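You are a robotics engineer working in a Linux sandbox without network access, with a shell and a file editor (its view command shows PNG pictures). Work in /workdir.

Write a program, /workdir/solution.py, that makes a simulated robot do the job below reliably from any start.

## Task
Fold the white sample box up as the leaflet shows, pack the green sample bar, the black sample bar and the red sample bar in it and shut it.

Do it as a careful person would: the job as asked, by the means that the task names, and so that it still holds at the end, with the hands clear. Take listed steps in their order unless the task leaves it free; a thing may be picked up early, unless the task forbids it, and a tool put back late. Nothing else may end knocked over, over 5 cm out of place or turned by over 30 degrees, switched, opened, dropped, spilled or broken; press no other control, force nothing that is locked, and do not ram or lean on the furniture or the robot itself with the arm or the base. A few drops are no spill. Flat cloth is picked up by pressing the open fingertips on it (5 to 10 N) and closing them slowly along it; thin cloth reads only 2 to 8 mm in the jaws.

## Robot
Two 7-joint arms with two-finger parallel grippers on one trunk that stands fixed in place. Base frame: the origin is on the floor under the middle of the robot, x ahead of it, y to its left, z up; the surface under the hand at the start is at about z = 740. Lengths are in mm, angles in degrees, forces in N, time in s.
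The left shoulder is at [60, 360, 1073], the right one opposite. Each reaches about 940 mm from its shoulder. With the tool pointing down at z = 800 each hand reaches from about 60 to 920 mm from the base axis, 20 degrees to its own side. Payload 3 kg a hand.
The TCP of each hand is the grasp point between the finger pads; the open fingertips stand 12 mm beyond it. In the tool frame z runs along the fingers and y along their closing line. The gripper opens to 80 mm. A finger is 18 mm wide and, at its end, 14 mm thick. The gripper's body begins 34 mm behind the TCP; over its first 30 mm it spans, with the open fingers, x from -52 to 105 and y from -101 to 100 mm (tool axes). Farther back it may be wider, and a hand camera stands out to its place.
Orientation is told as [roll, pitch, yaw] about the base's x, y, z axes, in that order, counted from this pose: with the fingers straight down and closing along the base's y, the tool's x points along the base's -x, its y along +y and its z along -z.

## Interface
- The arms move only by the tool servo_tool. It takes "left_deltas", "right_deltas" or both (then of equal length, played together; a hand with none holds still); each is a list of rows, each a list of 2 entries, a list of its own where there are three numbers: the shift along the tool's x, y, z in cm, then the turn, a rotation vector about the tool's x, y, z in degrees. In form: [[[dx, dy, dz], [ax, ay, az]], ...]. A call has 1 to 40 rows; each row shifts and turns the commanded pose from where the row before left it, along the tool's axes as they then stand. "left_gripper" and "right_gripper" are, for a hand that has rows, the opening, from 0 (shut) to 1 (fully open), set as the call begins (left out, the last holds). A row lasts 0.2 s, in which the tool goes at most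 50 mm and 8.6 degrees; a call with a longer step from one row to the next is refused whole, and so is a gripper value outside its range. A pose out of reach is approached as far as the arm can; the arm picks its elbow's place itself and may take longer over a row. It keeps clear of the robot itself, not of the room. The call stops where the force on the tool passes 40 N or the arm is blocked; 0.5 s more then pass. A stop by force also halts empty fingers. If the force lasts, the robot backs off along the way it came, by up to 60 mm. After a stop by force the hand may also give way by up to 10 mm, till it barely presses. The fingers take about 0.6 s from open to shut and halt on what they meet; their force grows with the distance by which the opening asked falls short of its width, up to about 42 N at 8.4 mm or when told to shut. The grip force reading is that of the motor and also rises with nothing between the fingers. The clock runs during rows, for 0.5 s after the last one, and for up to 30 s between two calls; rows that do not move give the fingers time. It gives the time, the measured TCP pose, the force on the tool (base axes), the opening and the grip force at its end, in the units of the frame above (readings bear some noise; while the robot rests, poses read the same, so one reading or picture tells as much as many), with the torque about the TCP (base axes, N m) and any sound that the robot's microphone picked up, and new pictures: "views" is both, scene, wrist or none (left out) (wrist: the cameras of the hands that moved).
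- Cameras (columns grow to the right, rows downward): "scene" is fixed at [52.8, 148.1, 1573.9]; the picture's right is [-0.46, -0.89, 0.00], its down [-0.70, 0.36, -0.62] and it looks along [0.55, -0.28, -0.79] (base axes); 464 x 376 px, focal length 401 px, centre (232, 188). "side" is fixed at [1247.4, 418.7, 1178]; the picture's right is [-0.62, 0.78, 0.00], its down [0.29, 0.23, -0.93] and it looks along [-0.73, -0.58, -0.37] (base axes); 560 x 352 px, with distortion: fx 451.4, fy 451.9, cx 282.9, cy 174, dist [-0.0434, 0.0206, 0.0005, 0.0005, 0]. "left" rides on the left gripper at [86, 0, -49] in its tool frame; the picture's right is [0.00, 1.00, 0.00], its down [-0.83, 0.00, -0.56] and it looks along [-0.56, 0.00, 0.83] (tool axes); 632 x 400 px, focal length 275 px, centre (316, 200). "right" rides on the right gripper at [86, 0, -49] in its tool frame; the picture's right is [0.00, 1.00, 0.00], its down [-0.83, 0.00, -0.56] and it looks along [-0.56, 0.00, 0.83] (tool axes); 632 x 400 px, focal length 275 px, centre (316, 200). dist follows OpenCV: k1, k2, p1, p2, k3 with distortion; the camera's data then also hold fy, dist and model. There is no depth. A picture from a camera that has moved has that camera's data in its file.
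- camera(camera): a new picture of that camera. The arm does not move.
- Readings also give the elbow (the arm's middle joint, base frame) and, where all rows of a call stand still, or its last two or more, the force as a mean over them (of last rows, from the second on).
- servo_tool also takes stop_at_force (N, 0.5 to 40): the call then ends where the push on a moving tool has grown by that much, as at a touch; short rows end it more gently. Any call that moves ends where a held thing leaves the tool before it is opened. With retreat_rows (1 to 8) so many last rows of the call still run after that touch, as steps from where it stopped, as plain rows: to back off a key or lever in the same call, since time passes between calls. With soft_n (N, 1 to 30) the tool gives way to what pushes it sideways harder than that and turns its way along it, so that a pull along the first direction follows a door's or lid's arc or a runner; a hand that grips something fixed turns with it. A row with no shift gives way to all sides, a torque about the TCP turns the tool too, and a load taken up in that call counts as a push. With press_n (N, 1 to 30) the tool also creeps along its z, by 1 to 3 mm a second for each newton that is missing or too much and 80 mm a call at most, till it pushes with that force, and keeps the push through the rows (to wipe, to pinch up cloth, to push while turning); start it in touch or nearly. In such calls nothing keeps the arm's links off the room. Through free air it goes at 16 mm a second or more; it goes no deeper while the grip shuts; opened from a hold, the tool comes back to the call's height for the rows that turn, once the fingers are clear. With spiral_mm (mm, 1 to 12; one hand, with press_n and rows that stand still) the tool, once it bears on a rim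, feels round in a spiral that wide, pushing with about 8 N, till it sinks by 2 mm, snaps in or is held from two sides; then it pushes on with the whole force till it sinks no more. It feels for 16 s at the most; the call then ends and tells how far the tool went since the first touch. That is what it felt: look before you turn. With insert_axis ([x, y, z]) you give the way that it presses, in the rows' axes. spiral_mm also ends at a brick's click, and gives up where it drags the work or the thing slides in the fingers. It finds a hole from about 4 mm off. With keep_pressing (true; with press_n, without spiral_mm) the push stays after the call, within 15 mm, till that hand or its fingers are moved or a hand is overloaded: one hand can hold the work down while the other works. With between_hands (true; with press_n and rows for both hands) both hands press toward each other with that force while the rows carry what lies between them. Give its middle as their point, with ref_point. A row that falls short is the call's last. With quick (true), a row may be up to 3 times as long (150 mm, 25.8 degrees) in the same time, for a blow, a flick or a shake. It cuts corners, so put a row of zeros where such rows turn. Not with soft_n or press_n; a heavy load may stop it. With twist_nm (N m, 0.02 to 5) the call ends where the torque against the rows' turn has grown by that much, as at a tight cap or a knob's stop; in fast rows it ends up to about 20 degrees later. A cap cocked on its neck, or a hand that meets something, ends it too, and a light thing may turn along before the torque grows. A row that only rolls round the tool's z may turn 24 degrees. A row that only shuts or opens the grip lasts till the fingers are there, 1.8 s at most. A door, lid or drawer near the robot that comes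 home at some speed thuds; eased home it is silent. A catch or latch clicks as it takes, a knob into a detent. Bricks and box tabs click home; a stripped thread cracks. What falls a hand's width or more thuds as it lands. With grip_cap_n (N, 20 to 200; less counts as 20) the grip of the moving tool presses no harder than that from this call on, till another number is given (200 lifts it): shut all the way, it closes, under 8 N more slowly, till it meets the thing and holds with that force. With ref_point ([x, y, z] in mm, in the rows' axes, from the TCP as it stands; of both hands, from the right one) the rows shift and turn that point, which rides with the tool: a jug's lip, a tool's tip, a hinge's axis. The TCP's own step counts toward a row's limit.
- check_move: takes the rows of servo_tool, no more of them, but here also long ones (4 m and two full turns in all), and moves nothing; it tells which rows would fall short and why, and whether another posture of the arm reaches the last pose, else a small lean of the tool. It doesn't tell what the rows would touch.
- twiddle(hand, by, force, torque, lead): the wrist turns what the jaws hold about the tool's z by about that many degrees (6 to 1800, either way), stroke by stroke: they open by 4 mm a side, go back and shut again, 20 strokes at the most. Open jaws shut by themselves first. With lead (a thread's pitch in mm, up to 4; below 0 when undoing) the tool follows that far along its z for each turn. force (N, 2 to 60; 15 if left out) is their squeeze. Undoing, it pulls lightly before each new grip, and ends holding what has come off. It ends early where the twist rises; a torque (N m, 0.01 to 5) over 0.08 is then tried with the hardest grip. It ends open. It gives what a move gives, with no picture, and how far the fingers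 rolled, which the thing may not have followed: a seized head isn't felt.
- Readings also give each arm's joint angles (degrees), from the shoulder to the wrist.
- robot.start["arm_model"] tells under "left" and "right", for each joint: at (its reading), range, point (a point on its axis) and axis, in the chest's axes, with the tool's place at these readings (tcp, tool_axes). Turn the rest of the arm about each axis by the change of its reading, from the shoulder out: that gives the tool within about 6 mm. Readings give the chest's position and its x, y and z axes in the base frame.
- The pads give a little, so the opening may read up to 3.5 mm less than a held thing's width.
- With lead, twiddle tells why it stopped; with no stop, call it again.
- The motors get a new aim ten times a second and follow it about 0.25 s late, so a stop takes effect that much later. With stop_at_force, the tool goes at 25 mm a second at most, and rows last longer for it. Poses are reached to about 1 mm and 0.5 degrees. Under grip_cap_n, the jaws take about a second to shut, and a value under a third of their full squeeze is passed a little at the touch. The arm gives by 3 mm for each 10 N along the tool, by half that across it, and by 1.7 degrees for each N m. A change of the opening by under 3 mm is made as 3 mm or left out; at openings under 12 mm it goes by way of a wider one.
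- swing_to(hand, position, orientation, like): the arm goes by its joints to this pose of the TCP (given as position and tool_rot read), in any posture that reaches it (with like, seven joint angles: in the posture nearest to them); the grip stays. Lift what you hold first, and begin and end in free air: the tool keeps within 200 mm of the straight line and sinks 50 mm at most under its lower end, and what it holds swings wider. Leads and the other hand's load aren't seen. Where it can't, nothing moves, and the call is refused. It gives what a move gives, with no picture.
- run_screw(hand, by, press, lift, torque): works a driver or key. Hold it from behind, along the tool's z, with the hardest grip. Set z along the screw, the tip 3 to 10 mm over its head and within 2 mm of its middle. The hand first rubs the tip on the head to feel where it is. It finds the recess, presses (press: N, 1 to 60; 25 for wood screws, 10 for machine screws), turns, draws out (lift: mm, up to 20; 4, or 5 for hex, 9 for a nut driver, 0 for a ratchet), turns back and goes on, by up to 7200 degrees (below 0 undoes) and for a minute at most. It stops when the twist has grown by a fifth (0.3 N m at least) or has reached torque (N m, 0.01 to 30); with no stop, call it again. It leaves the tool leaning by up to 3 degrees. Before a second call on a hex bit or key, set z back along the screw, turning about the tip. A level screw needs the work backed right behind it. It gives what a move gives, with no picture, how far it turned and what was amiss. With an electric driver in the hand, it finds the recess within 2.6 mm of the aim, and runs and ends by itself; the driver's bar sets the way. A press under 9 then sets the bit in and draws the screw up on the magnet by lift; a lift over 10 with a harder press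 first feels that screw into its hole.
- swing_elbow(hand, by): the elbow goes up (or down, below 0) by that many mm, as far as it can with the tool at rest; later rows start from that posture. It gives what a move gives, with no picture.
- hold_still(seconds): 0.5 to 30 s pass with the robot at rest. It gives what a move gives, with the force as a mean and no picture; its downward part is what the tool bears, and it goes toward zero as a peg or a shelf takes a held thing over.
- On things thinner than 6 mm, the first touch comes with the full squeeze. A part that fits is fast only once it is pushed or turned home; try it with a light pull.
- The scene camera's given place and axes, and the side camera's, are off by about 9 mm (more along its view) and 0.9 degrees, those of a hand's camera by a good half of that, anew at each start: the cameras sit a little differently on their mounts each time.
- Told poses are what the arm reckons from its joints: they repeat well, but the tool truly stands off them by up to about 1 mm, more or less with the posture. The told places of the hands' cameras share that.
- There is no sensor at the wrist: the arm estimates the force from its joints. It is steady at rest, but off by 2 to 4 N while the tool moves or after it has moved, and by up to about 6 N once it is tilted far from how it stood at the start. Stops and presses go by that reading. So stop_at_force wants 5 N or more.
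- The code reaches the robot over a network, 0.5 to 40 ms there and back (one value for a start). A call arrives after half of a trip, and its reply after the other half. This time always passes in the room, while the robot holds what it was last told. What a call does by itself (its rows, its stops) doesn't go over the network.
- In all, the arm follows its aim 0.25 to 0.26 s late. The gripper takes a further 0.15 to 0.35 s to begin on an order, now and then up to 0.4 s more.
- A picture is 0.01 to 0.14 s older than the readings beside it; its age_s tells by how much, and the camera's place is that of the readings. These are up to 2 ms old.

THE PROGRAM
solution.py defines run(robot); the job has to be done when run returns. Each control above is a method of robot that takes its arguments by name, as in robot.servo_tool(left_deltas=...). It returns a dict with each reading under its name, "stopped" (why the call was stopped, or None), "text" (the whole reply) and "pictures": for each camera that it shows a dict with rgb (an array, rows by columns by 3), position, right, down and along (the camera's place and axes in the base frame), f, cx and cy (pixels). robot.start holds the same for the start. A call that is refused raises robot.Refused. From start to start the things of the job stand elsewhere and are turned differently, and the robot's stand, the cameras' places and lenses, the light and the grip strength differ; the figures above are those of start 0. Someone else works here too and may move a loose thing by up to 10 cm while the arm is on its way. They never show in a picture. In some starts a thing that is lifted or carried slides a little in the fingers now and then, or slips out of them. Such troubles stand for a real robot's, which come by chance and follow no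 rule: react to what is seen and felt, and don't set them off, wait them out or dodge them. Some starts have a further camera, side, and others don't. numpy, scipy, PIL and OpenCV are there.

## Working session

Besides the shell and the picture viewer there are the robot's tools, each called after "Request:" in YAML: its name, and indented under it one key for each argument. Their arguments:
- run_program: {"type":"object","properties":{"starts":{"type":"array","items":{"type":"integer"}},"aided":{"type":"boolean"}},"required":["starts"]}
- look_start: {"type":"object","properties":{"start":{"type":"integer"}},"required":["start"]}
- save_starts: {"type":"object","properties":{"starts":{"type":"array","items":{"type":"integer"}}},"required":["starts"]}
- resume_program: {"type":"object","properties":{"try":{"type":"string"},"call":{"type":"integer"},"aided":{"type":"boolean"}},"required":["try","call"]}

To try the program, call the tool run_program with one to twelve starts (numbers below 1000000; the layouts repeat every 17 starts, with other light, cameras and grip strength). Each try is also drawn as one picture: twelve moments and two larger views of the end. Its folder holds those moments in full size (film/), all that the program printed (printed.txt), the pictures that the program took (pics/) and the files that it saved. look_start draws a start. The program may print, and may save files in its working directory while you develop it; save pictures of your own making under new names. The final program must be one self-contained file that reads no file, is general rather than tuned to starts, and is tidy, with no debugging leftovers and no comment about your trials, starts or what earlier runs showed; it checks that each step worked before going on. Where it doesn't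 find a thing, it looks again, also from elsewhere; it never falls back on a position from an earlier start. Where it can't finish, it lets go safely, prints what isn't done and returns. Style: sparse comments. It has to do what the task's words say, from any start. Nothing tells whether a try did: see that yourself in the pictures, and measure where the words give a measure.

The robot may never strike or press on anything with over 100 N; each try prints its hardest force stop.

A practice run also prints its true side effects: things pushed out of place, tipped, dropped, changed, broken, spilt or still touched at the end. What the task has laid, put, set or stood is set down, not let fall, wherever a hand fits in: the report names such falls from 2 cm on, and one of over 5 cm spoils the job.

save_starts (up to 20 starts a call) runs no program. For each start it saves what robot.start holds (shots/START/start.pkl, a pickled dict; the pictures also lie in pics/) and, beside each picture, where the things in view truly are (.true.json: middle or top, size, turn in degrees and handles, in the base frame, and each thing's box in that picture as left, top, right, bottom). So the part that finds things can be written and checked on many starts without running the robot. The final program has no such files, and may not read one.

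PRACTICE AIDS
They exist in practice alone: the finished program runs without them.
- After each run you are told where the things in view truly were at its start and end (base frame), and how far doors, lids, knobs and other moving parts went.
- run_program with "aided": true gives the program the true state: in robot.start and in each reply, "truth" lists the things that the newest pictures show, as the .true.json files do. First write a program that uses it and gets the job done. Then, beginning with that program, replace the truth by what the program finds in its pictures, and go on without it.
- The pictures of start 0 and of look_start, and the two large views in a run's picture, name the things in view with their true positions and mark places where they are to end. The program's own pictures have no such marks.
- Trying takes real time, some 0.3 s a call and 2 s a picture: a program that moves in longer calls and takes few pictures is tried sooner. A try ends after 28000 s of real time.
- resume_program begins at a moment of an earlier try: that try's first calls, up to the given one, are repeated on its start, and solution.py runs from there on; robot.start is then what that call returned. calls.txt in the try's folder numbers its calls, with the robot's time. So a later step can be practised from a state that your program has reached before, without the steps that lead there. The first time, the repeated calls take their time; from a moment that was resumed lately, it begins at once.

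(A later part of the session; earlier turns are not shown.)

```bash
cd /workdir && sed -n 1,420p src/c_job.py
```

```text
def on_lid(back, lid, r, depth=0.0):
    """(u, z) of the point r along the lid and `depth` inside it, at these two hinge angles."""
    (c0, s0), (c1, s1) = cs(back), cs(back + lid)
    return -BASE_U - WALL * c0 - r * c1 + depth * s1, CARD / 2 + WALL * s0 + r * s1 + depth * c1


def ramp(*keys, n=6):
    """Rows of values running evenly from each key to the next."""
    keys = np.array(keys, float)
    return [a + (b - a) * (k + 1) / n for a, b in zip(keys, keys[1:]) for k in range(n)]


def corner_drop(turn):
    """How far the lowest corner of the shut fingertips lies under their middle."""
    return np.abs(turn[2, :2]) @ (8, 13)


def gap_to(points, frame, half):
    """Distance of points on the table from a rectangle; below 0 inside it."""
    d = np.abs((points - frame.xy) @ frame.axes[:2, :2]) - half
    return np.linalg.norm(np.maximum(d, 0), axis=-1) + np.minimum(d.max(-1), 0)


def outline(frame, half):
    ring = [(a, b) for a in np.linspace(-1, 1, 7) for b in np.linspace(-1, 1, 7) if 1 in (abs(a), abs(b))]
    return frame.xy + (np.array(ring) * half) @ frame.axes[:2, :2].T


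class Job:
    def __init__(self, robot):
        self.arms = Arms(robot)
        self.eyes = Eyes(robot)
        self.box = None
        self.seen = dict.fromkeys(HINGES, 0.0)
        self.angle = dict(self.seen)
        self.mishaps = []
        self.bars = {}
        self.crowded = set()
        self.leaflets = []
        self.left_edge = self.near_edge = None
        self.pictures = []
        self.locked = False
        self.doing, self.attempt, self.refusals = 'finding the box', 0, 0

    # Looking

    def view(self, frame, u, v, z, yaw=90):
        """Pictures from both hands, held side by side over the frame."""
        arms = self.arms
        poses = {h: frame.pose((u, v * h, z), rz(-yaw * h)) for h in HANDS}
        try:
            arms.move({h: [arms.raised(h, 110), poses[h]] for h in HANDS}, rest=1)
        except Blocked:
            self.let_go()
        for h in HANDS:
            arms.straighten(h, poses[h])
        arms.sync()
        return [self.eyes.picture(h) for h in HANDS]

    def overview(self, x=520):
        return self.view(Frame(x, -90), 0, 205, 380)

    def survey(self):
        self.arms.move({h: [self.arms.raised(h, 380)] for h in HANDS}, grip=0)
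        for x in (520, 580, 460):
            pictures = self.overview(x)
            places = grid(range(380, 780, 20), range(-400, 200, 20))
            self.box = self.eyes.find_box(pictures, self.angle, places, range(-90, 91, 8))
            over = Frame(520, self.box.xy[1])
            pictures += self.view(over, 120, 150, 330, 180) + self.view(over, -120, 150, 330, 0)
            self.box = self.eyes.calibrate(pictures, self.box)
            self.left_edge, self.near_edge = self.eyes.table_edges(pictures)
            if None not in (self.box, self.left_edge, self.near_edge):
                self.scan_bars()
                return
        raise Stuck('the flat box and the edges of the table were not found')

    def look(self, doubt=False):
        """Finds the box and reads its hinge angles. Doubt or a surprise gets a second view."""
        fixed = LOCKED if self.locked else ('top', 'inner') if self.arms.clicks >= 2 else ()
        loose = [part for part in HINGES if part not in fixed]
        packed = [bar for bar in self.bars.values() if self.in_box(bar)]
        likely = [self.angle, self.seen] + [{**self.seen, **change} for change in self.mishaps]
        self.pictures, self.mishaps = [], []
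        for attempt in range(4):
            u, z = ((-50, 280), (50, 380))[attempt % 2]
            new = self.view(Frame(*self.box.xy), u, 135, z) if attempt < 2 else self.overview(440 + 40 * attempt)
            self.pictures = self.pictures[-2:] + new
            if attempt == 0 and (doubt or self.angle['lid'] > 50):
                continue
            found = self.eyes.read_box(self.pictures, self.box, likely, loose, packed)
            if found and (attempt or differ(found[1], self.angle) < 20):
                self.box, self.seen = found
                self.angle = dict(self.seen)
                return
        raise Stuck('the box is lost from sight')

    def note_bar(self, pictures, name, places=None):
        """Finds a bar at one of the places, or else round where it was last seen; forgets it if it isn't there."""
        known = self.bars.pop(name, None)
        if places is None:
            places = known.xy + grid(around(0, 120, 5), around(0, 120, 5))
        bar = self.eyes.find_bar(pictures, name, places, known)
        if bar is not None:
            self.bars[name] = bar
        return bar

    def scan_bars(self, x=660):
        pictures = self.view(Frame(x, self.left_edge - 230), 0, 150, 380, 0)
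        for name in SLOTS:
            if name not in self.bars or any(picture.shows(self.bars[name]) for picture in pictures):
                self.note_bar(pictures + self.pictures, name, grid(range(350, 1050, 6), range(-560, self.left_edge, 6)))
        return pictures

    # Steps

    def work(self):
        self.survey()
        self.look()
        for s in HANDS:
            self.step('folding up a side', self.past(('side', s), 62), lambda: self.fold_side(s), self.first_place)
        for f in (-1, 1):
            for s in HANDS:
                self.step('turning in an ear', self.past(('ear', s, f), 62), lambda: self.fold_ear(s, f),
                          self.first_place)
        self.step('rolling over the front wall', self.is_locked, self.fold_front, self.front_place)
        self.locked = True
        self.angle.update(LOCKED)
        for s in HANDS:
            self.step('creasing a back ear', self.past(('ear', s, -1), 85), lambda: self.tuck_ear(s), self.lid_place)
        self.step('folding up the flap', self.past('flap', 85), self.fold_flap, self.lid_place)
        for s in HANDS:
            self.step('folding up a wing', self.past(('wing', s), 38), lambda: self.fold_wing(s), self.lid_place)
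        self.step('raising the back wall', self.past('back', 28), self.raise_back, self.lid_place)
        self.leaflets = self.eyes.find_leaflets(self.scan_bars())
        self.look()
        for name in SLOTS:
            self.step(f'packing the {name} bar', lambda: self.packed(name), lambda: self.pack(name),
                      self.last_place, tries=10)
        self.step('shutting the lid', self.is_shut, self.shut, self.last_place)

    def past(self, part, angle):
        return lambda: self.angle[part] > angle

    def step(self, name, done, act, place, tries=6):
        """Repeats an action, with the box at its place, till a look shows that it has worked."""
        self.doing, self.attempt, self.refusals, moves = name, 0, 0, 0
        while not done():
            if self.attempt == tries or moves == 8:
                raise Stuck('it did not work after several tries')
            try:
                if self.astray(place()):
                    moves += 1
                    (self.shift if self.locked else self.drag)(place())
                else:
                    self.attempt += 1
                    act()
            except (Blocked, self.arms.robot.Refused) as why:
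                print(f'{name}: {why}')
                self.refusals += 'out of reach' in str(why)
                self.let_go()
                self.look(doubt=True)
            else:
                self.look()

    def let_go(self):
        arms, clear = self.arms, 200 if self.locked else 105
        for h in HANDS:
            try:
                width = float(arms.read(h, 'grip_width'))
                if width > 1:
                    arms.grip(h, 80 if width > 8 and not self.locked else min(width + 10, 80))
                if arms.tip(h)[2] < TABLE + clear:
                    back = shifted(arms.aim[h], -50 * arms.aim[h][1][:, 2])
                    arms.go(h, shifted(arms.aim[h], 8 * UP), back, step=10)
                    arms.go(h, arms.raised(h, clear), step=25)
            except (Blocked, arms.robot.Refused):
                arms.sync()

    # Where the box is worked on: at the table's left edge, far from the leaflet and short of the bars

    def place(self, x, room):
        nearest = min((outline(bar, BAR[:2] / 2)[:, 0].min() for bar in self.bars.values()
                       if gap_to(bar.xy, self.box, (BASE_U, BASE_V)) > 0), default=np.inf)
        return Frame(np.clip(nearest - room, x - 40, x), self.left_edge - 92)

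    def first_place(self):
        return self.place(500, 210)

    def front_place(self):
        return self.first_place() if self.angle['front'] < 12 else self.box

    def lid_place(self):
        # The flap's edge must lie well on the table or well beyond it, for a finger to catch it.
        length = BASE_U + WALL + LID + FLAP
        on, off = self.near_edge + length + 36, self.near_edge + length - 18
        return self.place(max(on, 575) if on < 600 else min(off, 575), 115)

    def last_place(self):
        return Frame(545, self.left_edge - 92) if self.angle['lid'] < 50 else self.box

    def astray(self, place):
        return np.linalg.norm(self.box.xy - place.xy) > 11 or abs(self.box.yaw - place.yaw) > 3.5

    def slide_box(self, place, poses):
        """Moves the hands that hold the box as one with it; `poses` gives them for a box frame."""
        n = int(max(np.linalg.norm(place.xy - self.box.xy) / 12, abs(wrap(place.yaw - self.box.yaw)) / 2.5)) + 1
        rows = [poses(self.box.toward(place, (k + 1) / n)) for k in range(n)]
        self.arms.move({h: [row[h] for row in rows] for h in rows[0]}, rest=2)
        self.box = place

    def drag(self, place):
        """Slides the blank under two fingertips, one behind the other."""
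        def strain(spots):
            cost = 0
            for box in (self.box, place):
                at = {h: box.world((*spots[h], 0))[:2] for h in HANDS}
                far = np.array([np.linalg.norm(at[h] - shoulder(h)) for h in HANDS])
                cost += (3 * np.maximum(far - 760, 0) + 0.3 * np.maximum(470 - far, 0)).sum()
                cost += 3 * max(at[-1][1] - at[1][1], 0)
                cost += 3 * sum(max(self.near_edge + 30 - x, 0) for x, _ in at.values())
            return cost

        def poses(box, z):
            return {h: box.pose((*spots[h], z), sideways(h, 10)) for h in HANDS}

        arms = self.arms
        options = [{f: (u, 12 * f + 8), -f: (u - 225, 8 - 12 * f)} for f in HANDS for u in (30, 110)]
        spots = sorted(options, key=strain)[self.refusals % len(options)]
        arms.move({h: [pose] for h, pose in poses(self.box, 70).items()}, grip=0)
        arms.move({h: [pose] for h, pose in poses(self.box, 9).items()}, guard=12)
        if arms.lean(dict.fromkeys(HANDS, -UP), 10, 7, 16) is None:
            raise Blocked('no card under the fingers')
        held = {h: (self.box.local(p), self.box.axes.T @ axes) for h, (p, axes) in arms.aim.items()}
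        self.slide_box(place, lambda box: {h: (box.world(p), box.axes @ axes) for h, (p, axes) in held.items()})

    def pinch_front(self, h, v=0, lean=0):
        def pose(box, z=18):
            return box.pose((BASE_U - 3.2, v, z), sideways(h, lean))

        self.arms.go(h, pose(self.box, 100), pose(self.box, 58), grip=34, step=30)
        self.arms.go(h, pose(self.box), guard=12)
        if not 7 < self.arms.grip(h, 5, 5) < 16:
            raise Blocked('the front wall is not between the fingers')
        return pose

    def unpinch(self, h, pose):
        self.arms.grip(h, 34, 3)
        self.arms.go(h, pose(self.box, 110), grip=34, step=25)

    def shift(self, place):
        h = 1 if self.box.xy[1] > 0 else -1
        pose = self.pinch_front(h)
        self.slide_box(place, lambda box: {h: pose(box)})
        self.unpinch(h, pose)

    # Folding

    def hold_down(self, h, u, v, turn, force, other):
        """Pins the card with shut fingers while the other hand waits at the pose `other`."""
        arms = self.arms
        z = CARD + corner_drop(turn)
        arms.move({h: [self.box.pose((u, v + 25 * h, 105), turn)], -h: [other]}, grip=0)
        arms.go(h, self.box.pose((u, v, 60), turn), self.box.pose((u, v, z + 5), turn), guard=14)
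        if arms.lean({h: -UP}, force + 2 * min(self.attempt - 1, 2), 7, 26) is None:
            raise Blocked('no card under the fingers')

    def lift_edge(self, h, hinge, heading, length, turn, angle, holder):
        """Catches a panel's free edge with the outside of the shut fingers.

        Returns a function that gives the hand's pose for the panel's angle.
        """
        arms, out = self.arms, rz(heading)[:, 0]

        def pose(a, r, lift=0):
            c, s = cs(a)
            return self.box.pose(vec(*hinge, CARD / 2) + out * (r * c + 14) + UP * (r * s - 2 * max(c, 0) + lift), turn)

        def beside(lift):
            c, s = cs(angle)
            at_edge = pose(angle, length - 10, lift - min((length - 10) * s, 5))
            return shifted(at_edge, self.box.axes @ out * (10 * c + 6))

        self.hold_down(-h, *holder, beside(95))
        arms.go(h, beside(45))
        arms.go(h, beside(5), guard=12)
        free = arms.read(h, 'ft_force')[2]
        arms.go(h, beside(-0.7), step=0.8, rest=1)
        # A finger that slides on the table judders, so it is set just clear of where it has felt it.
        floor, lift = arms.tip(h)[2], np.interp(arms.read(h, 'ft_force')[2] - free, (0, 1, 8), (0.3, 1.2, 3))
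        # An arm that pulls toward its body rises a little, so that push is aimed downward.
        inward = -self.box.axes @ out - 0.17 * max(out[0], 0) * UP
        arms.go(h, beside(lift + 2), beside(lift - 0.7), shifted(beside(lift - 0.7), 4 * inward), step=1.4, rest=1)
        high = arms.tip(h)[2] - floor - 0.3
        if high > 0.4:
            arms.go(h, shifted(arms.aim[h], -high * UP), step=0.8, rest=1)
        gone = arms.lean({h: inward}, 12 + 2 * min(self.attempt, 2), 3, 24 if angle < 15 else 12)
        if gone is None and angle < 15:
            raise Blocked('the edge was missed')
        first = length + 2 - gone if angle < 15 else length - 10
        return lambda a: pose(a, np.interp(a, (50, 85), (first, length - 10)))

    def start_angle(self, part):
        return self.angle[part] if self.angle[part] > 6 else 0

    def fold_over(self, h, part, hinge, length, holder, top, hold):
        angle = self.start_angle(part)
        pose = self.lift_edge(h, hinge, 90 * h, length, np.eye(3), angle, holder)
        self.arms.go(h, *[pose(a) for a in np.linspace(angle, top, int((top - angle) / 5) + 2)[1:]], rest=2)
        if hold:
            self.arms.wait(hold)
        away = shifted(pose(0.45 * top), self.box.axes @ vec(0, 22 * h, 8))
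        self.arms.go(h, *[pose(a) for a in np.linspace(top, 0.55 * top, 6)], away, shifted(away, 70 * UP))
        self.angle[part] = 0.56 * top

    def fold_side(self, s):
        # Card springs back to under 0.6 of its deepest fold, so creases are overbent and held.
        self.fold_over(s, ('side', s), (35, s * (BASE_V - 0.5)), WALL, (-35, -s * 44, sideways(-s, 12), 22), 142, 5)

    def lid_holder(self, h, u, v, yaw, roll, lean):
        return u, -h * v, rz(-h * yaw) @ ry(-roll) @ sideways(h, lean), 22

    def fold_wing(self, s):
        # The wings are left springy: their rubbing on the sides is what keeps the lid shut.
        self.fold_over(s, ('wing', s), (-205, s * LID_V), WING, self.lid_holder(-s, -167, -43, 38, -12, 19),
                       92 + 6 * self.attempt, 0)

    def fold_flap(self):
        arms, angle, top, h = self.arms, self.start_angle('flap'), 172, 1 if self.box.xy[1] < 25 else -1
        hinge, out, r = vec(-BASE_U - WALL - LID, 15 * h, CARD / 2), vec(-1, 0, 0), FLAP - 10

        def spun(t):
            c, s = cs(t)
            return self.box.pose(hinge + out * (2 + 14 * c + 8 * s) + UP * (r - 4), ry(-t / 9) @ rz(h * (t - 90)))

        def over(a):
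            c, s = cs(a)
            return self.box.pose(hinge + (r - 2) * (out * c + UP * s) + 9 * (out * s - UP * c), ry(-10), (0, 0, 3))

        pose = self.lift_edge(h, hinge[:2], 180, FLAP, rz(-90 * h), angle, self.lid_holder(-h, -170, -42, 47, 13, 21))
        arms.go(h, *[pose(a) for a in np.linspace(angle, 85, 18)[1:]], *[spun(t) for t in range(0, 91, 15)],
                *[over(a) for a in np.linspace(95, top, 16)], rest=2)
        arms.wait(5)
        arms.go(h, *[over(a) for a in np.linspace(top, 90, 7)], shifted(over(90), 80 * UP))
        self.angle['flap'] = 0.58 * top

    def fold_ear(self, s, f):
        """Turns an ear in with the fingers loosely astride it; f is 1 at the front, -1 at the back."""
        arms, side, start = self.arms, self.angle['side', s], self.start_angle(('ear', s, f))

        def pose(a, z=27, wall=86):
            lean, (c, n), d = rx(-s * (90 - wall)), cs(a), 39 + 2 * f
            point = vec(f * 74, s * BASE_V, CARD / 2) + lean @ vec(f * c * d, -s * n * d, z)
            return self.box.pose(point, lean @ rz(-s * f * a - (0 if f > 0 else 180 * s)))

        holder = (-180, -s * 8, ry(6) @ sideways(-s, 8)) if f > 0 else (150, -s * 20, rz(s * 20) @ sideways(-s, 12))
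        self.hold_down(-s, *holder, 12, pose(start, 110))
        arms.go(s, pose(start, 55, side), grip=26, rest=2)
        arms.go(s, pose(start, 27, side), guard=12)
        arms.go(s, pose(start), grip=6, rest=4)
        self.angle['ear', s, f] = 80
        arms.go(s, *[pose(a) for a in np.arange(start + 5, 146, 5)], guard=15)
        arms.wait(5)
        arms.go(s, *[pose(a) for a in range(138, 80, -7)], pose(85, 90), grip=14)

    def tuck_ear(self, s):
        """Overbends a back ear till it rests square and no longer stands in the back wall's way."""
        def pose(a, z=40, back=0):
            c, n = cs(a)
            return self.box.pose((-74 - 34 * c - 1.5 * n - back, s * (BASE_V - 34 * n + 1.5 * c - 9), z),
                                 sideways(s, 13), (0, 14 * s, -4))

        arms, start, top = self.arms, min(self.angle['ear', s, -1], 80), 155 + 3 * self.attempt
        arms.go(s, self.box.pose((-140, 130 * s, 150), sideways(s, 13)), grip=0)
        held = self.pinch_front(-s, -55 * s, 20)
        arms.go(s, pose(start, 105, 8), pose(start, 70, 8), step=25)
        arms.go(s, pose(start, 40, 8), guard=12)
        arms.go(s, *[pose(a) for a in np.linspace(start, top, 14)], rest=2)
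        arms.wait(4)
        arms.go(s, *[pose(a) for a in np.linspace(top, 85, 7)], pose(85, 40, 4), pose(85, 115, 4))
        self.unpinch(-s, held)
        self.angle['ear', s, -1] = 91

    def at_front(self, u, z, tilt=0, y=0, lean=0):
        """Left hand astride the front wall; y picks the point across the fingertips."""
        return self.box.pose((u, 24, z), ry(tilt) @ sideways(1, lean), (0, y, 12))

    def is_rolled(self):
        return self.angle['front'] > 76  # only its tabs keep the wall from springing back

    def is_locked(self):
        return self.is_rolled() and self.arms.clicks >= (2 if self.attempt < 3 else 1)

    def fold_front(self):
        arms, at = self.arms, self.at_front
        self.mishaps = [{'front': 45, 'top': 50, 'inner': inner} for inner in (20, 60)] + [{'front': 30}]
        if self.is_rolled():
            arms.go(1, at(73.5, 100), at(73.5, 58), grip=40, step=30)
            arms.go(1, at(73.5, 8), guard=15)
        else:
            arms.clicks = 0
            edge = folded(self.angle)[list(PANELS).index('inner'), :, 1].mean(0)[::2] - (BASE_U, CARD / 2)
            if bearing(edge) < 65 or edge[1] > 75:
                self.lift_front(edge)
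            else:
                self.right_front()
            for key in ((50, 32, 12, 30), (53, 26, 0, 26), (53, 18, 0, 26), (53, 8, 0, 26)):
                load = self.bear_on(*key)
            z = 8 + np.clip(load, 0, 10) / 3  # the inner wall has to rise as its tabs scrape along the base
            for tilt, width, grip in ((0, 22, 16), (6, 19, 10), (6, 15, 6), (0, 11, 4)):
                arms.go(1, at(78.5, z, tilt, width / 2), grip=grip, rest=6, guard=25)
        self.angle.update(LOCKED)
        self.seat_tabs()
        if arms.clicks >= 2:
            self.mishaps = []

    def lift_front(self, edge):
        """Raises the wall by its free edge; the leading finger carries that over till the other is behind the wall."""
```

```bash
cd /workdir && sed -n 420,900p src/c_job.py
```

```text
        """Raises the wall by its free edge; the leading finger carries that over till the other is behind the wall."""
        arms, at = self.arms, self.at_front
        start, turn = bearing(edge) if bearing(edge) > 6 else 0, rz(-42) @ ry(-12) @ sideways(-1, 17)
        if start < 65:
            self.lift_edge(1, (BASE_U, 24), 0, np.linalg.norm(edge), sideways(1), start, (-42, -4, turn, 22))
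            lift = [(cs(a), 82 - max(0, a - 25) * 0.2) for a in np.arange(start + 2, 72, 2.5)]
            arms.go(1, *[at(BASE_U + r * c, CARD / 2 + r * s - 2 * c, 0, -14) for (c, s), r in lift])
        else:
            self.hold_down(-1, -42, -4, turn, 22, at(130, 130, 0, -14))
            arms.go(1, at(130, 68, 0, -14), at(110, 68, 0, -14), step=15)
        arms.go(1, at(86, 70, 5, -37), grip=46, rest=3)
        arms.go(1, *[at(*key, -37) for key in ((68, 71, 18), (54, 69, 27), (42, 68, 33))], guard=25)
        self.pass_ears()
        arms.go(-1, self.box.pose((-50, -12, 25), turn), self.box.pose((-90, -130, 140), rz(-42) @ sideways(-1)))

    def right_front(self):
        """Stands a half rolled wall up from outside, with all of it between the open fingers."""
        def pose(a, gap=0, width=80):
            (c, s), off = cs(a), 3 + gap
            return self.at_front(BASE_U + 36 * c + off * s, max(CARD / 2 + 36 * s - off * c, 21),
                                 np.interp(a, (60, 90), (35, 43)), width / 2, 13)

        arms, start = self.arms, min(self.angle['front'], 80)
        entry = pose(start, 9)
        self.hold_down(-1, -165, -20, sideways(-1, 6), 18, shifted(entry, 90 * UP))
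        arms.go(1, shifted(entry, 55 * UP + self.box.axes @ vec(15, 0, 0)), grip=80, rest=3)
        arms.go(1, entry, guard=12)
        arms.go(1, *[pose(a) for a in np.linspace(start, 90, 12)], guard=25)
        for width in (68, 56, 44):
            arms.go(1, pose(90, 0, width), grip=width, rest=3, guard=25)
        self.pass_ears()

    def bear_on(self, u, z, tilt, width):
        """Puts the leading fingertip at (u, z), on the inner wall. Returns how hard it is borne up there."""
        self.arms.go(1, self.at_front(u, z, tilt, -width / 2), grip=width, rest=3, guard=25)
        return self.arms.read(1, 'ft_force')[2]

    def pass_ears(self):
        """Each press draws the sides up but wedges the ears in under the inner wall; easing off frees them."""
        self.bear_on(43, 60, 35, 44)
        for u, width, force in ((51, 37, 14), (48, 35, 15), (48, 33, 17), (49, 35, 19), (47, 33, 21)):
            if all(self.bear_on(u, z, 28, width) < force for z in (55, 43, 39, 35, 31)):
                break

    def seat_tabs(self):
        """The left hand rocks the squeezed wall to start the tabs in their slots; the right presses them home."""
        def above(v, z):
            return self.box.pose((64, v, z), ry(5) @ sideways(-1, 39))

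        arms, at = self.arms, self.at_front
        for _ in range(3):
            if arms.grip(1, 0) > 12:  # the tabs have caught on the base; a tilt lifts the inner wall
                arms.go(1, at(73.5, 12), grip=28, rest=3)
                arms.grip(1, 0, 6)
                arms.go(1, at(73.5, 13, 10), at(73.5, 11), step=3)
        if not 7 < arms.read(1, 'grip_width') < 14:
            raise Blocked('the double wall is not between the fingers')
        aside = self.box.axes @ vec(0, min(-140 - self.box.local(arms.tip(-1))[1], 0), 0)
        arms.go(-1, arms.raised(-1, 20), shifted(arms.raised(-1, 30), aside), self.stand_by(-1), grip=0)
        arms.straighten(-1, self.stand_by(-1))
        arms.go(-1, above(-120, 110), above(-70, 73))
        arms.go(-1, above(-70, 60), guard=15)
        arms.go(1, at(73.5, 2), at(73.5, 2, -10), step=2, rest=2)
        arms.lean({-1: -UP}, 14, 8, 22)
        for width in (10, 0, 10):  # held loosely, the inner wall can slide down between the pads
            if arms.clicks < 2:
                arms.go(1, at(73.5, 9), grip=width, rest=5)
            if arms.clicks < 2 and width:
                arms.lean({-1: -UP}, 8, 1, 6)
        arms.go(1, at(73.5, 9), grip=20, rest=4)
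        arms.go(1, at(73.5, 14), grip=70, rest=3)
        arms.go(1, at(73.5, 100, lean=10), step=25)
        arms.go(-1, above(-70, 68), above(-80, 110), step=20)

    # The lid

    def on_wing(self, s, back, lid, v, depth, lean, tilt=0):
        """Shut fingers with the inner edge of their tips at v, `depth` inside the lid's plane."""
        u, z = on_lid(back, lid, 108, depth)
        return self.box.pose((u, s * v, z), ry(tilt) @ sideways(s, lean), (-9, 0, 12))

    def behind_wing(self, s, back, lid, v, lean, out=0):
        """Fingertips against the outside of a wing that flares from the lid."""
        c, n = cs(min(self.angle['wing', s], 62))
        depth = ((v - LID_V) * n - CARD / 2) / c - 14 * cs(back + lid)[1]
        return self.on_wing(s, back, lid, v + out, depth, lean)

    def raise_back(self):
        arms, start = self.arms, max(self.angle['back'] - 8, 0)
        keys = (start, 0, 101, 40), (start + 20, 0, 99, 40), (60, 3, 98, 38), (90, 12, 98, 35)
        aside = self.box.pose((-185, 165, 140), sideways(1, 25))
        arms.go(1, aside, grip=0)
        held = self.pinch_front(-1, -55, 20)
        arms.go(1, self.behind_wing(1, *keys[0], 35), step=25)
        arms.go(1, *[self.behind_wing(1, *key) for key in [keys[0]] + ramp(*keys, n=8)], step=10, rest=2)
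        arms.wait(5)
        down = ramp(keys[-1], (35, 0, 99, 38), n=10)
        arms.go(1, *[self.behind_wing(1, *key) for key in down], self.behind_wing(1, *down[-1], 45), aside)
        self.unpinch(-1, held)
        self.angle['back'] = 48

    def is_shut(self):
        return self.angle['back'] > 82 and self.angle['lid'] > 85 and min(self.angle['wing', s] for s in HANDS) > 60

    def shut(self):
        if self.angle['back'] < 78 or self.angle['lid'] < 60:
            self.lower_lid()
        else:
            self.press_lid()

    def lower_lid(self):
        """Takes the lid by its wings, squeezes them square and leads them in between the sides."""
        arms, back, lid = self.arms, self.angle['back'] - 8, self.angle['lid']
        entry = {s: self.behind_wing(s, back, lid, 104, 38, 38) for s in HANDS}
        arms.move({s: [shifted(entry[s], vec(30, 0, 90)), entry[s]] for s in HANDS}, grip=0, step=25)
        keys = (back, lid, 104, 38), (90, 10, 107, 30)
        arms.move({s: [self.behind_wing(s, *key) for key in [keys[0]] + ramp(*keys, n=16)] for s in HANDS}, step=10)
        arms.move({s: [self.on_wing(s, 90, 10, 94, 2, 30)] for s in HANDS}, step=3)
        squeeze = arms.lean({s: self.box.axes @ vec(0, -s, 0) for s in HANDS}, 8, 2, 12)
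        if squeeze is None:
            raise Blocked('the lid is not between the fingers')
        keys = ramp((10, 0), (35, 22), (55, 30), (76, 30))
        arms.move({s: [self.on_wing(s, 90, a, 94 - squeeze, 2, 30, tilt) for a, tilt in keys] for s in HANDS}, rest=2)
        away = {s: self.on_wing(s, 90, 76, 118, 2, 30, 30) for s in HANDS}
        arms.move({s: [away[s]] for s in HANDS}, step=5)
        arms.move({s: [shifted(away[s], 110 * UP)] for s in HANDS}, step=25)
        self.angle.update(back=90, lid=76)
        self.angle.update({('wing', s): 88 for s in HANDS})

    def press_lid(self):
        arms, h = self.arms, 1 if self.box.xy[1] > 0 else -1
        u, z = on_lid(self.angle['back'], self.angle['lid'], 115, -CARD)
        arms.go(h, self.box.pose((u, 0, z + 70)), self.box.pose((u, 0, z + 22)), grip=0, step=30)
        arms.go(h, self.box.pose((42, 0, 39)), feel=12)
        arms.wait(2)
        arms.go(h, arms.raised(h, 60), self.box.pose((70, 0, 54)), step=8)
        arms.lean({h: -UP}, 28, 8, 26)  # squares the wall top
        arms.go(h, arms.raised(h, 70), step=8)
        self.angle['lid'] = 90

    # The bars

    def in_box(self, bar):
        corners = (outline(bar, BAR[:2] / 2) - self.box.xy) @ self.box.axes[:2, :2]
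        return bar.level and bool((np.abs(corners) < (60, 84)).all())

    def packed(self, name):
        for key, bar in list(self.bars.items()):
            if any(picture.shows(bar) for picture in self.pictures):
                self.note_bar(self.pictures, key)
        bar = self.bars.get(name)
        if bar is None or not self.in_box(bar):
            return False
        v = self.box.local(bar.origin)[1]
        return SLOTS[name] == 0 or (v / SLOTS[name] > 0.88 and abs(wrap(bar.yaw - self.box.yaw, 180)) < 12)

    def room_for(self, name, bar):
        """The least gap between the open fingers round a bar and the other bars and the walls."""
        tips, shanks = outline(bar, (10, 42)), outline(bar, (11, 50))
        gaps = [gap_to(tips, other, BAR[:2] / 2).min() for key, other in self.bars.items() if key != name]
        walls = gap_to(shanks, self.box, (BASE_U, BASE_V))
        return min(gaps + [-walls.max() - 3 if gap_to(bar.xy, self.box, (BASE_U, BASE_V)) < 0 else walls.min() - 8])

    def nearer_hand(self, xy):
        h = min(HANDS, key=lambda h: np.linalg.norm(xy - shoulder(h)))
        return h, np.linalg.norm(xy - shoulder(h))

    def clearance(self, pose):
        """How far the hand's body keeps from the leaflets and from what lies on the table, up to 25 mm."""
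        points = pose[0] + HAND @ pose[1].T
        gaps = [25, points[:, 2].min() - TABLE - 10]
        for leaflet in self.leaflets:
            x, y, z = (leaflet.local(points) @ rx(-60)).T
            gaps.append(np.linalg.norm(np.maximum([np.abs(x) - 211, -y - 302, z], 0), axis=0).min())
        return min(gaps)

    def grasp(self, h, bar):
        """The hand's turn, in the bar's frame, for gripping it across its width, and how good that grip is."""
        yaw = -h * bar.yaw + h * bearing(bar.xy - shoulder(h))
        turns = [(rz(half), wrap(yaw + half - 70) + 70) for half in (0, 180)]
        options = [(turn, self.clearance(bar.pose((0, 0, 6), turn)) - abs(wrist - 110) / 40)
                   for turn, wrist in turns if -75 < wrist < 212]
        return max(options, key=lambda option: option[1])

    def pack(self, name):
        if name not in self.bars:
            for x in (660, 540, 740):
                self.scan_bars(x)
                if name in self.bars:
                    return
            raise Blocked('the bar is not to be seen')
        bar = self.bars[name]
        h, distance = self.nearer_hand(bar.xy)
        outer = [self.box.local(self.bars[key].origin)[1] for key in SLOTS if SLOTS[key] and key in self.bars]
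        near_box = gap_to(bar.xy, self.box, (BASE_U, BASE_V)) < 0
        if SLOTS[name] == 0 and len(outer) == 2 and min(map(abs, outer)) < 56 and not near_box:
            self.spread(h, np.mean(outer))
        elif bar.level and (distance > REACH or name in self.crowded or self.room_for(name, bar) < 2
                            or self.grasp(h, bar)[1] < 12):
            self.slide_bar(h, name)
        else:
            self.carry_bar(h, name)

    def stand_by(self, h):
        return Frame(*self.box.xy).pose((-30, 250 * h, 330), sideways(h))

    def hover(self, h, name, pose):
        """Moves over a bar and looks again, as it may have been moved. Returns the bar and the picture."""
        arms, before = self.arms, self.bars[name]
        arms.move({h: [arms.raised(h, 200), shifted(pose, 70 * UP), pose], -h: [self.stand_by(-h)]}, rest=1)
        picture = self.eyes.picture(h)
        if self.note_bar([picture], name) is None:
            self.bars[name] = before
            arms.go(h, max((shifted(pose, 60 * UP + y * pose[1][:, 1]) for y in (-40, 40)), key=self.clearance), rest=1)
            picture = self.eyes.picture(h)
            if self.note_bar([picture], name) is None:
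                raise Blocked('the bar is no longer there')
        bar = self.bars[name]
        if np.linalg.norm(bar.xy - before.xy) > 12 or abs(wrap(bar.yaw - before.yaw)) > 12:
            raise Blocked('the bar has moved')
        return bar, picture

    def slide_bar(self, h, name):
        """Draws a bar to a spot where it can be gripped, with a fingertip on its top."""
        def pose(xy, z, twist=0, lean=0):
            d = xy - shoulder(h)
            tilt = np.interp(np.linalg.norm(d), (755, 875, 900), (0, 35, 47))
            turn = rz(bearing(d)) @ rx(-lean) @ ry(-tilt) @ rz(h * (twist - 180))
            return ROOM.pose((*xy, z + corner_drop(turn)), turn)

        def off_middle(axes):
            # As far toward the shoulder as the reach needs, with the fingertips' lowest corner still on the top.
            corner = axes[:2, :2] @ (-np.sign(axes[2, :2]) * (8, 13))
            offsets = grid(range(-36, 37, 2), range(-12, 13, 2)) @ bar.axes[:2, :2].T - corner
            stretch = np.maximum(np.linalg.norm(bar.xy + offsets - shoulder(h), axis=1) - 901, 0)
            return offsets[np.argmin(np.abs(offsets @ bar.axes[:2, :2]) @ (0.1, 1) + 10 * stretch)]

        def drawn_back(*how):
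            touch = pose(bar.xy, top, *how)
            return shifted(touch, touch[1] @ vec(-15, 0, -115))

        def stance(poses):
            return max(grid((0, -25, 25, 50, 75), (0, 10, 20)),
                       key=lambda how: min(map(self.clearance, poses(*how))) - np.abs(how) @ (0.03, 0.2))

        arms, bar = self.arms, self.bars[name]
        top = bar.z + BAR[2]
        arms.grip(h, 0, 0)
        bar, picture = self.hover(h, name, drawn_back(*stance(lambda *how: [drawn_back(*how)])))
        by = self.free_spot(name, bar, picture) - bar.xy
        way = bar.xy + by * np.linspace(0, 1, int(np.linalg.norm(by) / 8) + 2)[:, None]
        how = stance(lambda *how: [pose(xy, top, *how) for xy in way])
        way += off_middle(pose(bar.xy, top, *how)[1])
        arms.go(h, pose(way[0], top + 100, *how), pose(way[0], top + 30, *how), step=25)
        arms.go(h, pose(way[0], top + 8, *how), guard=12)
        if not arms.go(h, pose(way[0], top - 8, *how), step=1.2, feel=6):
            raise Blocked('no bar under the finger')
        z = arms.aim[h][0][2] - pose(way[0], 0, *how)[0][2] - 3
        self.bars[name] = Bar(*(bar.xy + by), bar.yaw, bar.z)
        self.crowded.discard(name)
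        arms.go(h, *[pose(xy, z, *how) for xy in way], rest=1)

    def free_spot(self, name, bar, picture):
        """The nearest spot within reach that has room for the hand and a clear way to it."""
        others = [other for key, other in self.bars.items() if key != name]
        inside = gap_to(bar.xy, self.box, (BASE_U, BASE_V)) < 0
        clutter = (1 - picture.wood) * ~picture.cover([bar.world(HALO)]) * (not inside)
        best, least = None, np.inf
        for by in grid(range(-220, 61, 10), range(-120, 121, 10)):
            there = Bar(*(bar.xy + by), bar.yaw, bar.z)
            h, distance = self.nearer_hand(there.xy)
            if distance > REACH - 18 or np.linalg.norm(by) < (35 if name in self.crowded else 10):
                continue
            way = np.vstack([outline(bar, BAR[:2] / 2 + 2) + by * t for t in np.linspace(0.2, 1, 5)])
            swept = np.vstack([way, outline(there, (10, 42))])
            rub = (sum(max(0, 2 - gap_to(way, other, BAR[:2] / 2).min()) for other in others)
                   + picture.pick(clutter, picture.project(np.c_[swept, np.full(len(swept), TABLE + 4)])).sum() / 2
                   + max(0, way[:, 1].max() + 5 - self.left_edge) * (not inside))
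            tight = max(0, 8 - self.room_for(name, there)) + max(0, 20 - self.grasp(h, there)[1])
            cost = np.linalg.norm(by) + 10 * rub + 30 * tight
            if cost < least:
                best, least = there.xy, cost
        if best is None:
            raise Stuck('the bar is out of reach')
        return best

    def spread(self, h, v):
        """Pushes the two outer bars apart by opening the fingers between them."""
        def pose(v, z):
            return self.box.pose((-3, v, z), rz(-180 * h))

        arms, ahead = self.arms, self.box.axes @ vec(60, 0, 0)
        arms.move({h: [shifted(pose(v, 200), ahead), pose(v, 30)], -h: [self.stand_by(-h)]}, grip=0)
        arms.go(h, pose(v, 8), guard=10)
        arms.go(h, pose(0, 8), step=4)
        arms.grip(h, 52, 5)
        arms.go(h, pose(0, 70), shifted(pose(0, 200), ahead), grip=44, step=25)

    def carry_bar(self, h, name):
        def over(z):
            return bar.pose((0, 0, z), turn)

        def slot(z):
            return self.box.pose((-3, SLOTS[name], z), rz(-180 * h))

        arms, bar = self.arms, self.bars[name]
        turn, _ = self.grasp(h, bar)
        arms.grip(h, 54, 0)
        bar, _ = self.hover(h, name, over(110))
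        arms.go(h, over(55))
        self.crowded.add(name)
        arms.go(h, over(6), guard=12)
        self.crowded.discard(name)
        if not 34 < arms.grip(h, 0, 5) < 44:
            raise Blocked('the bar is not between the fingers')
        del self.bars[name]
        high = 60 if bar.level else 85
        lifted = shifted(over(6), UP * (high - 6 - bar.z))
        try:
            arms.go(h, lifted, slot(high), slot(32), step=25, carry=True)
            if not arms.go(h, slot(15), feel=7, carry=True):
                arms.go(h, slot(5), step=1.2, feel=7, carry=True)
            if arms.tip(h)[2] > TABLE + 20:
                raise Blocked('something lies in the bar\'s place')
        except Blocked:
            if 34 < arms.read(h, 'grip_width') < 44 and arms.grip(h, 0) > 34:
                arms.go(h, arms.raised(h, high), lifted, shifted(over(6), 20 * UP), step=20)
                arms.go(h, over(2), feel=7)
            raise
        arms.grip(h, 47)
        self.bars[name] = Bar(*slot(0)[0][:2], self.box.yaw, CARD)
        arms.go(h, slot(70), shifted(slot(200), self.box.axes @ vec(60, 0, 0)), grip=47, step=25)


def run(robot):
    job = Job(robot)
    try:
        job.work()
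        print('The box is folded, packed and shut.')
    except (Stuck, Blocked, robot.Refused) as why:
        job.let_go()
        print(f'Not done: {job.doing} and what follows it ({why}).')
```

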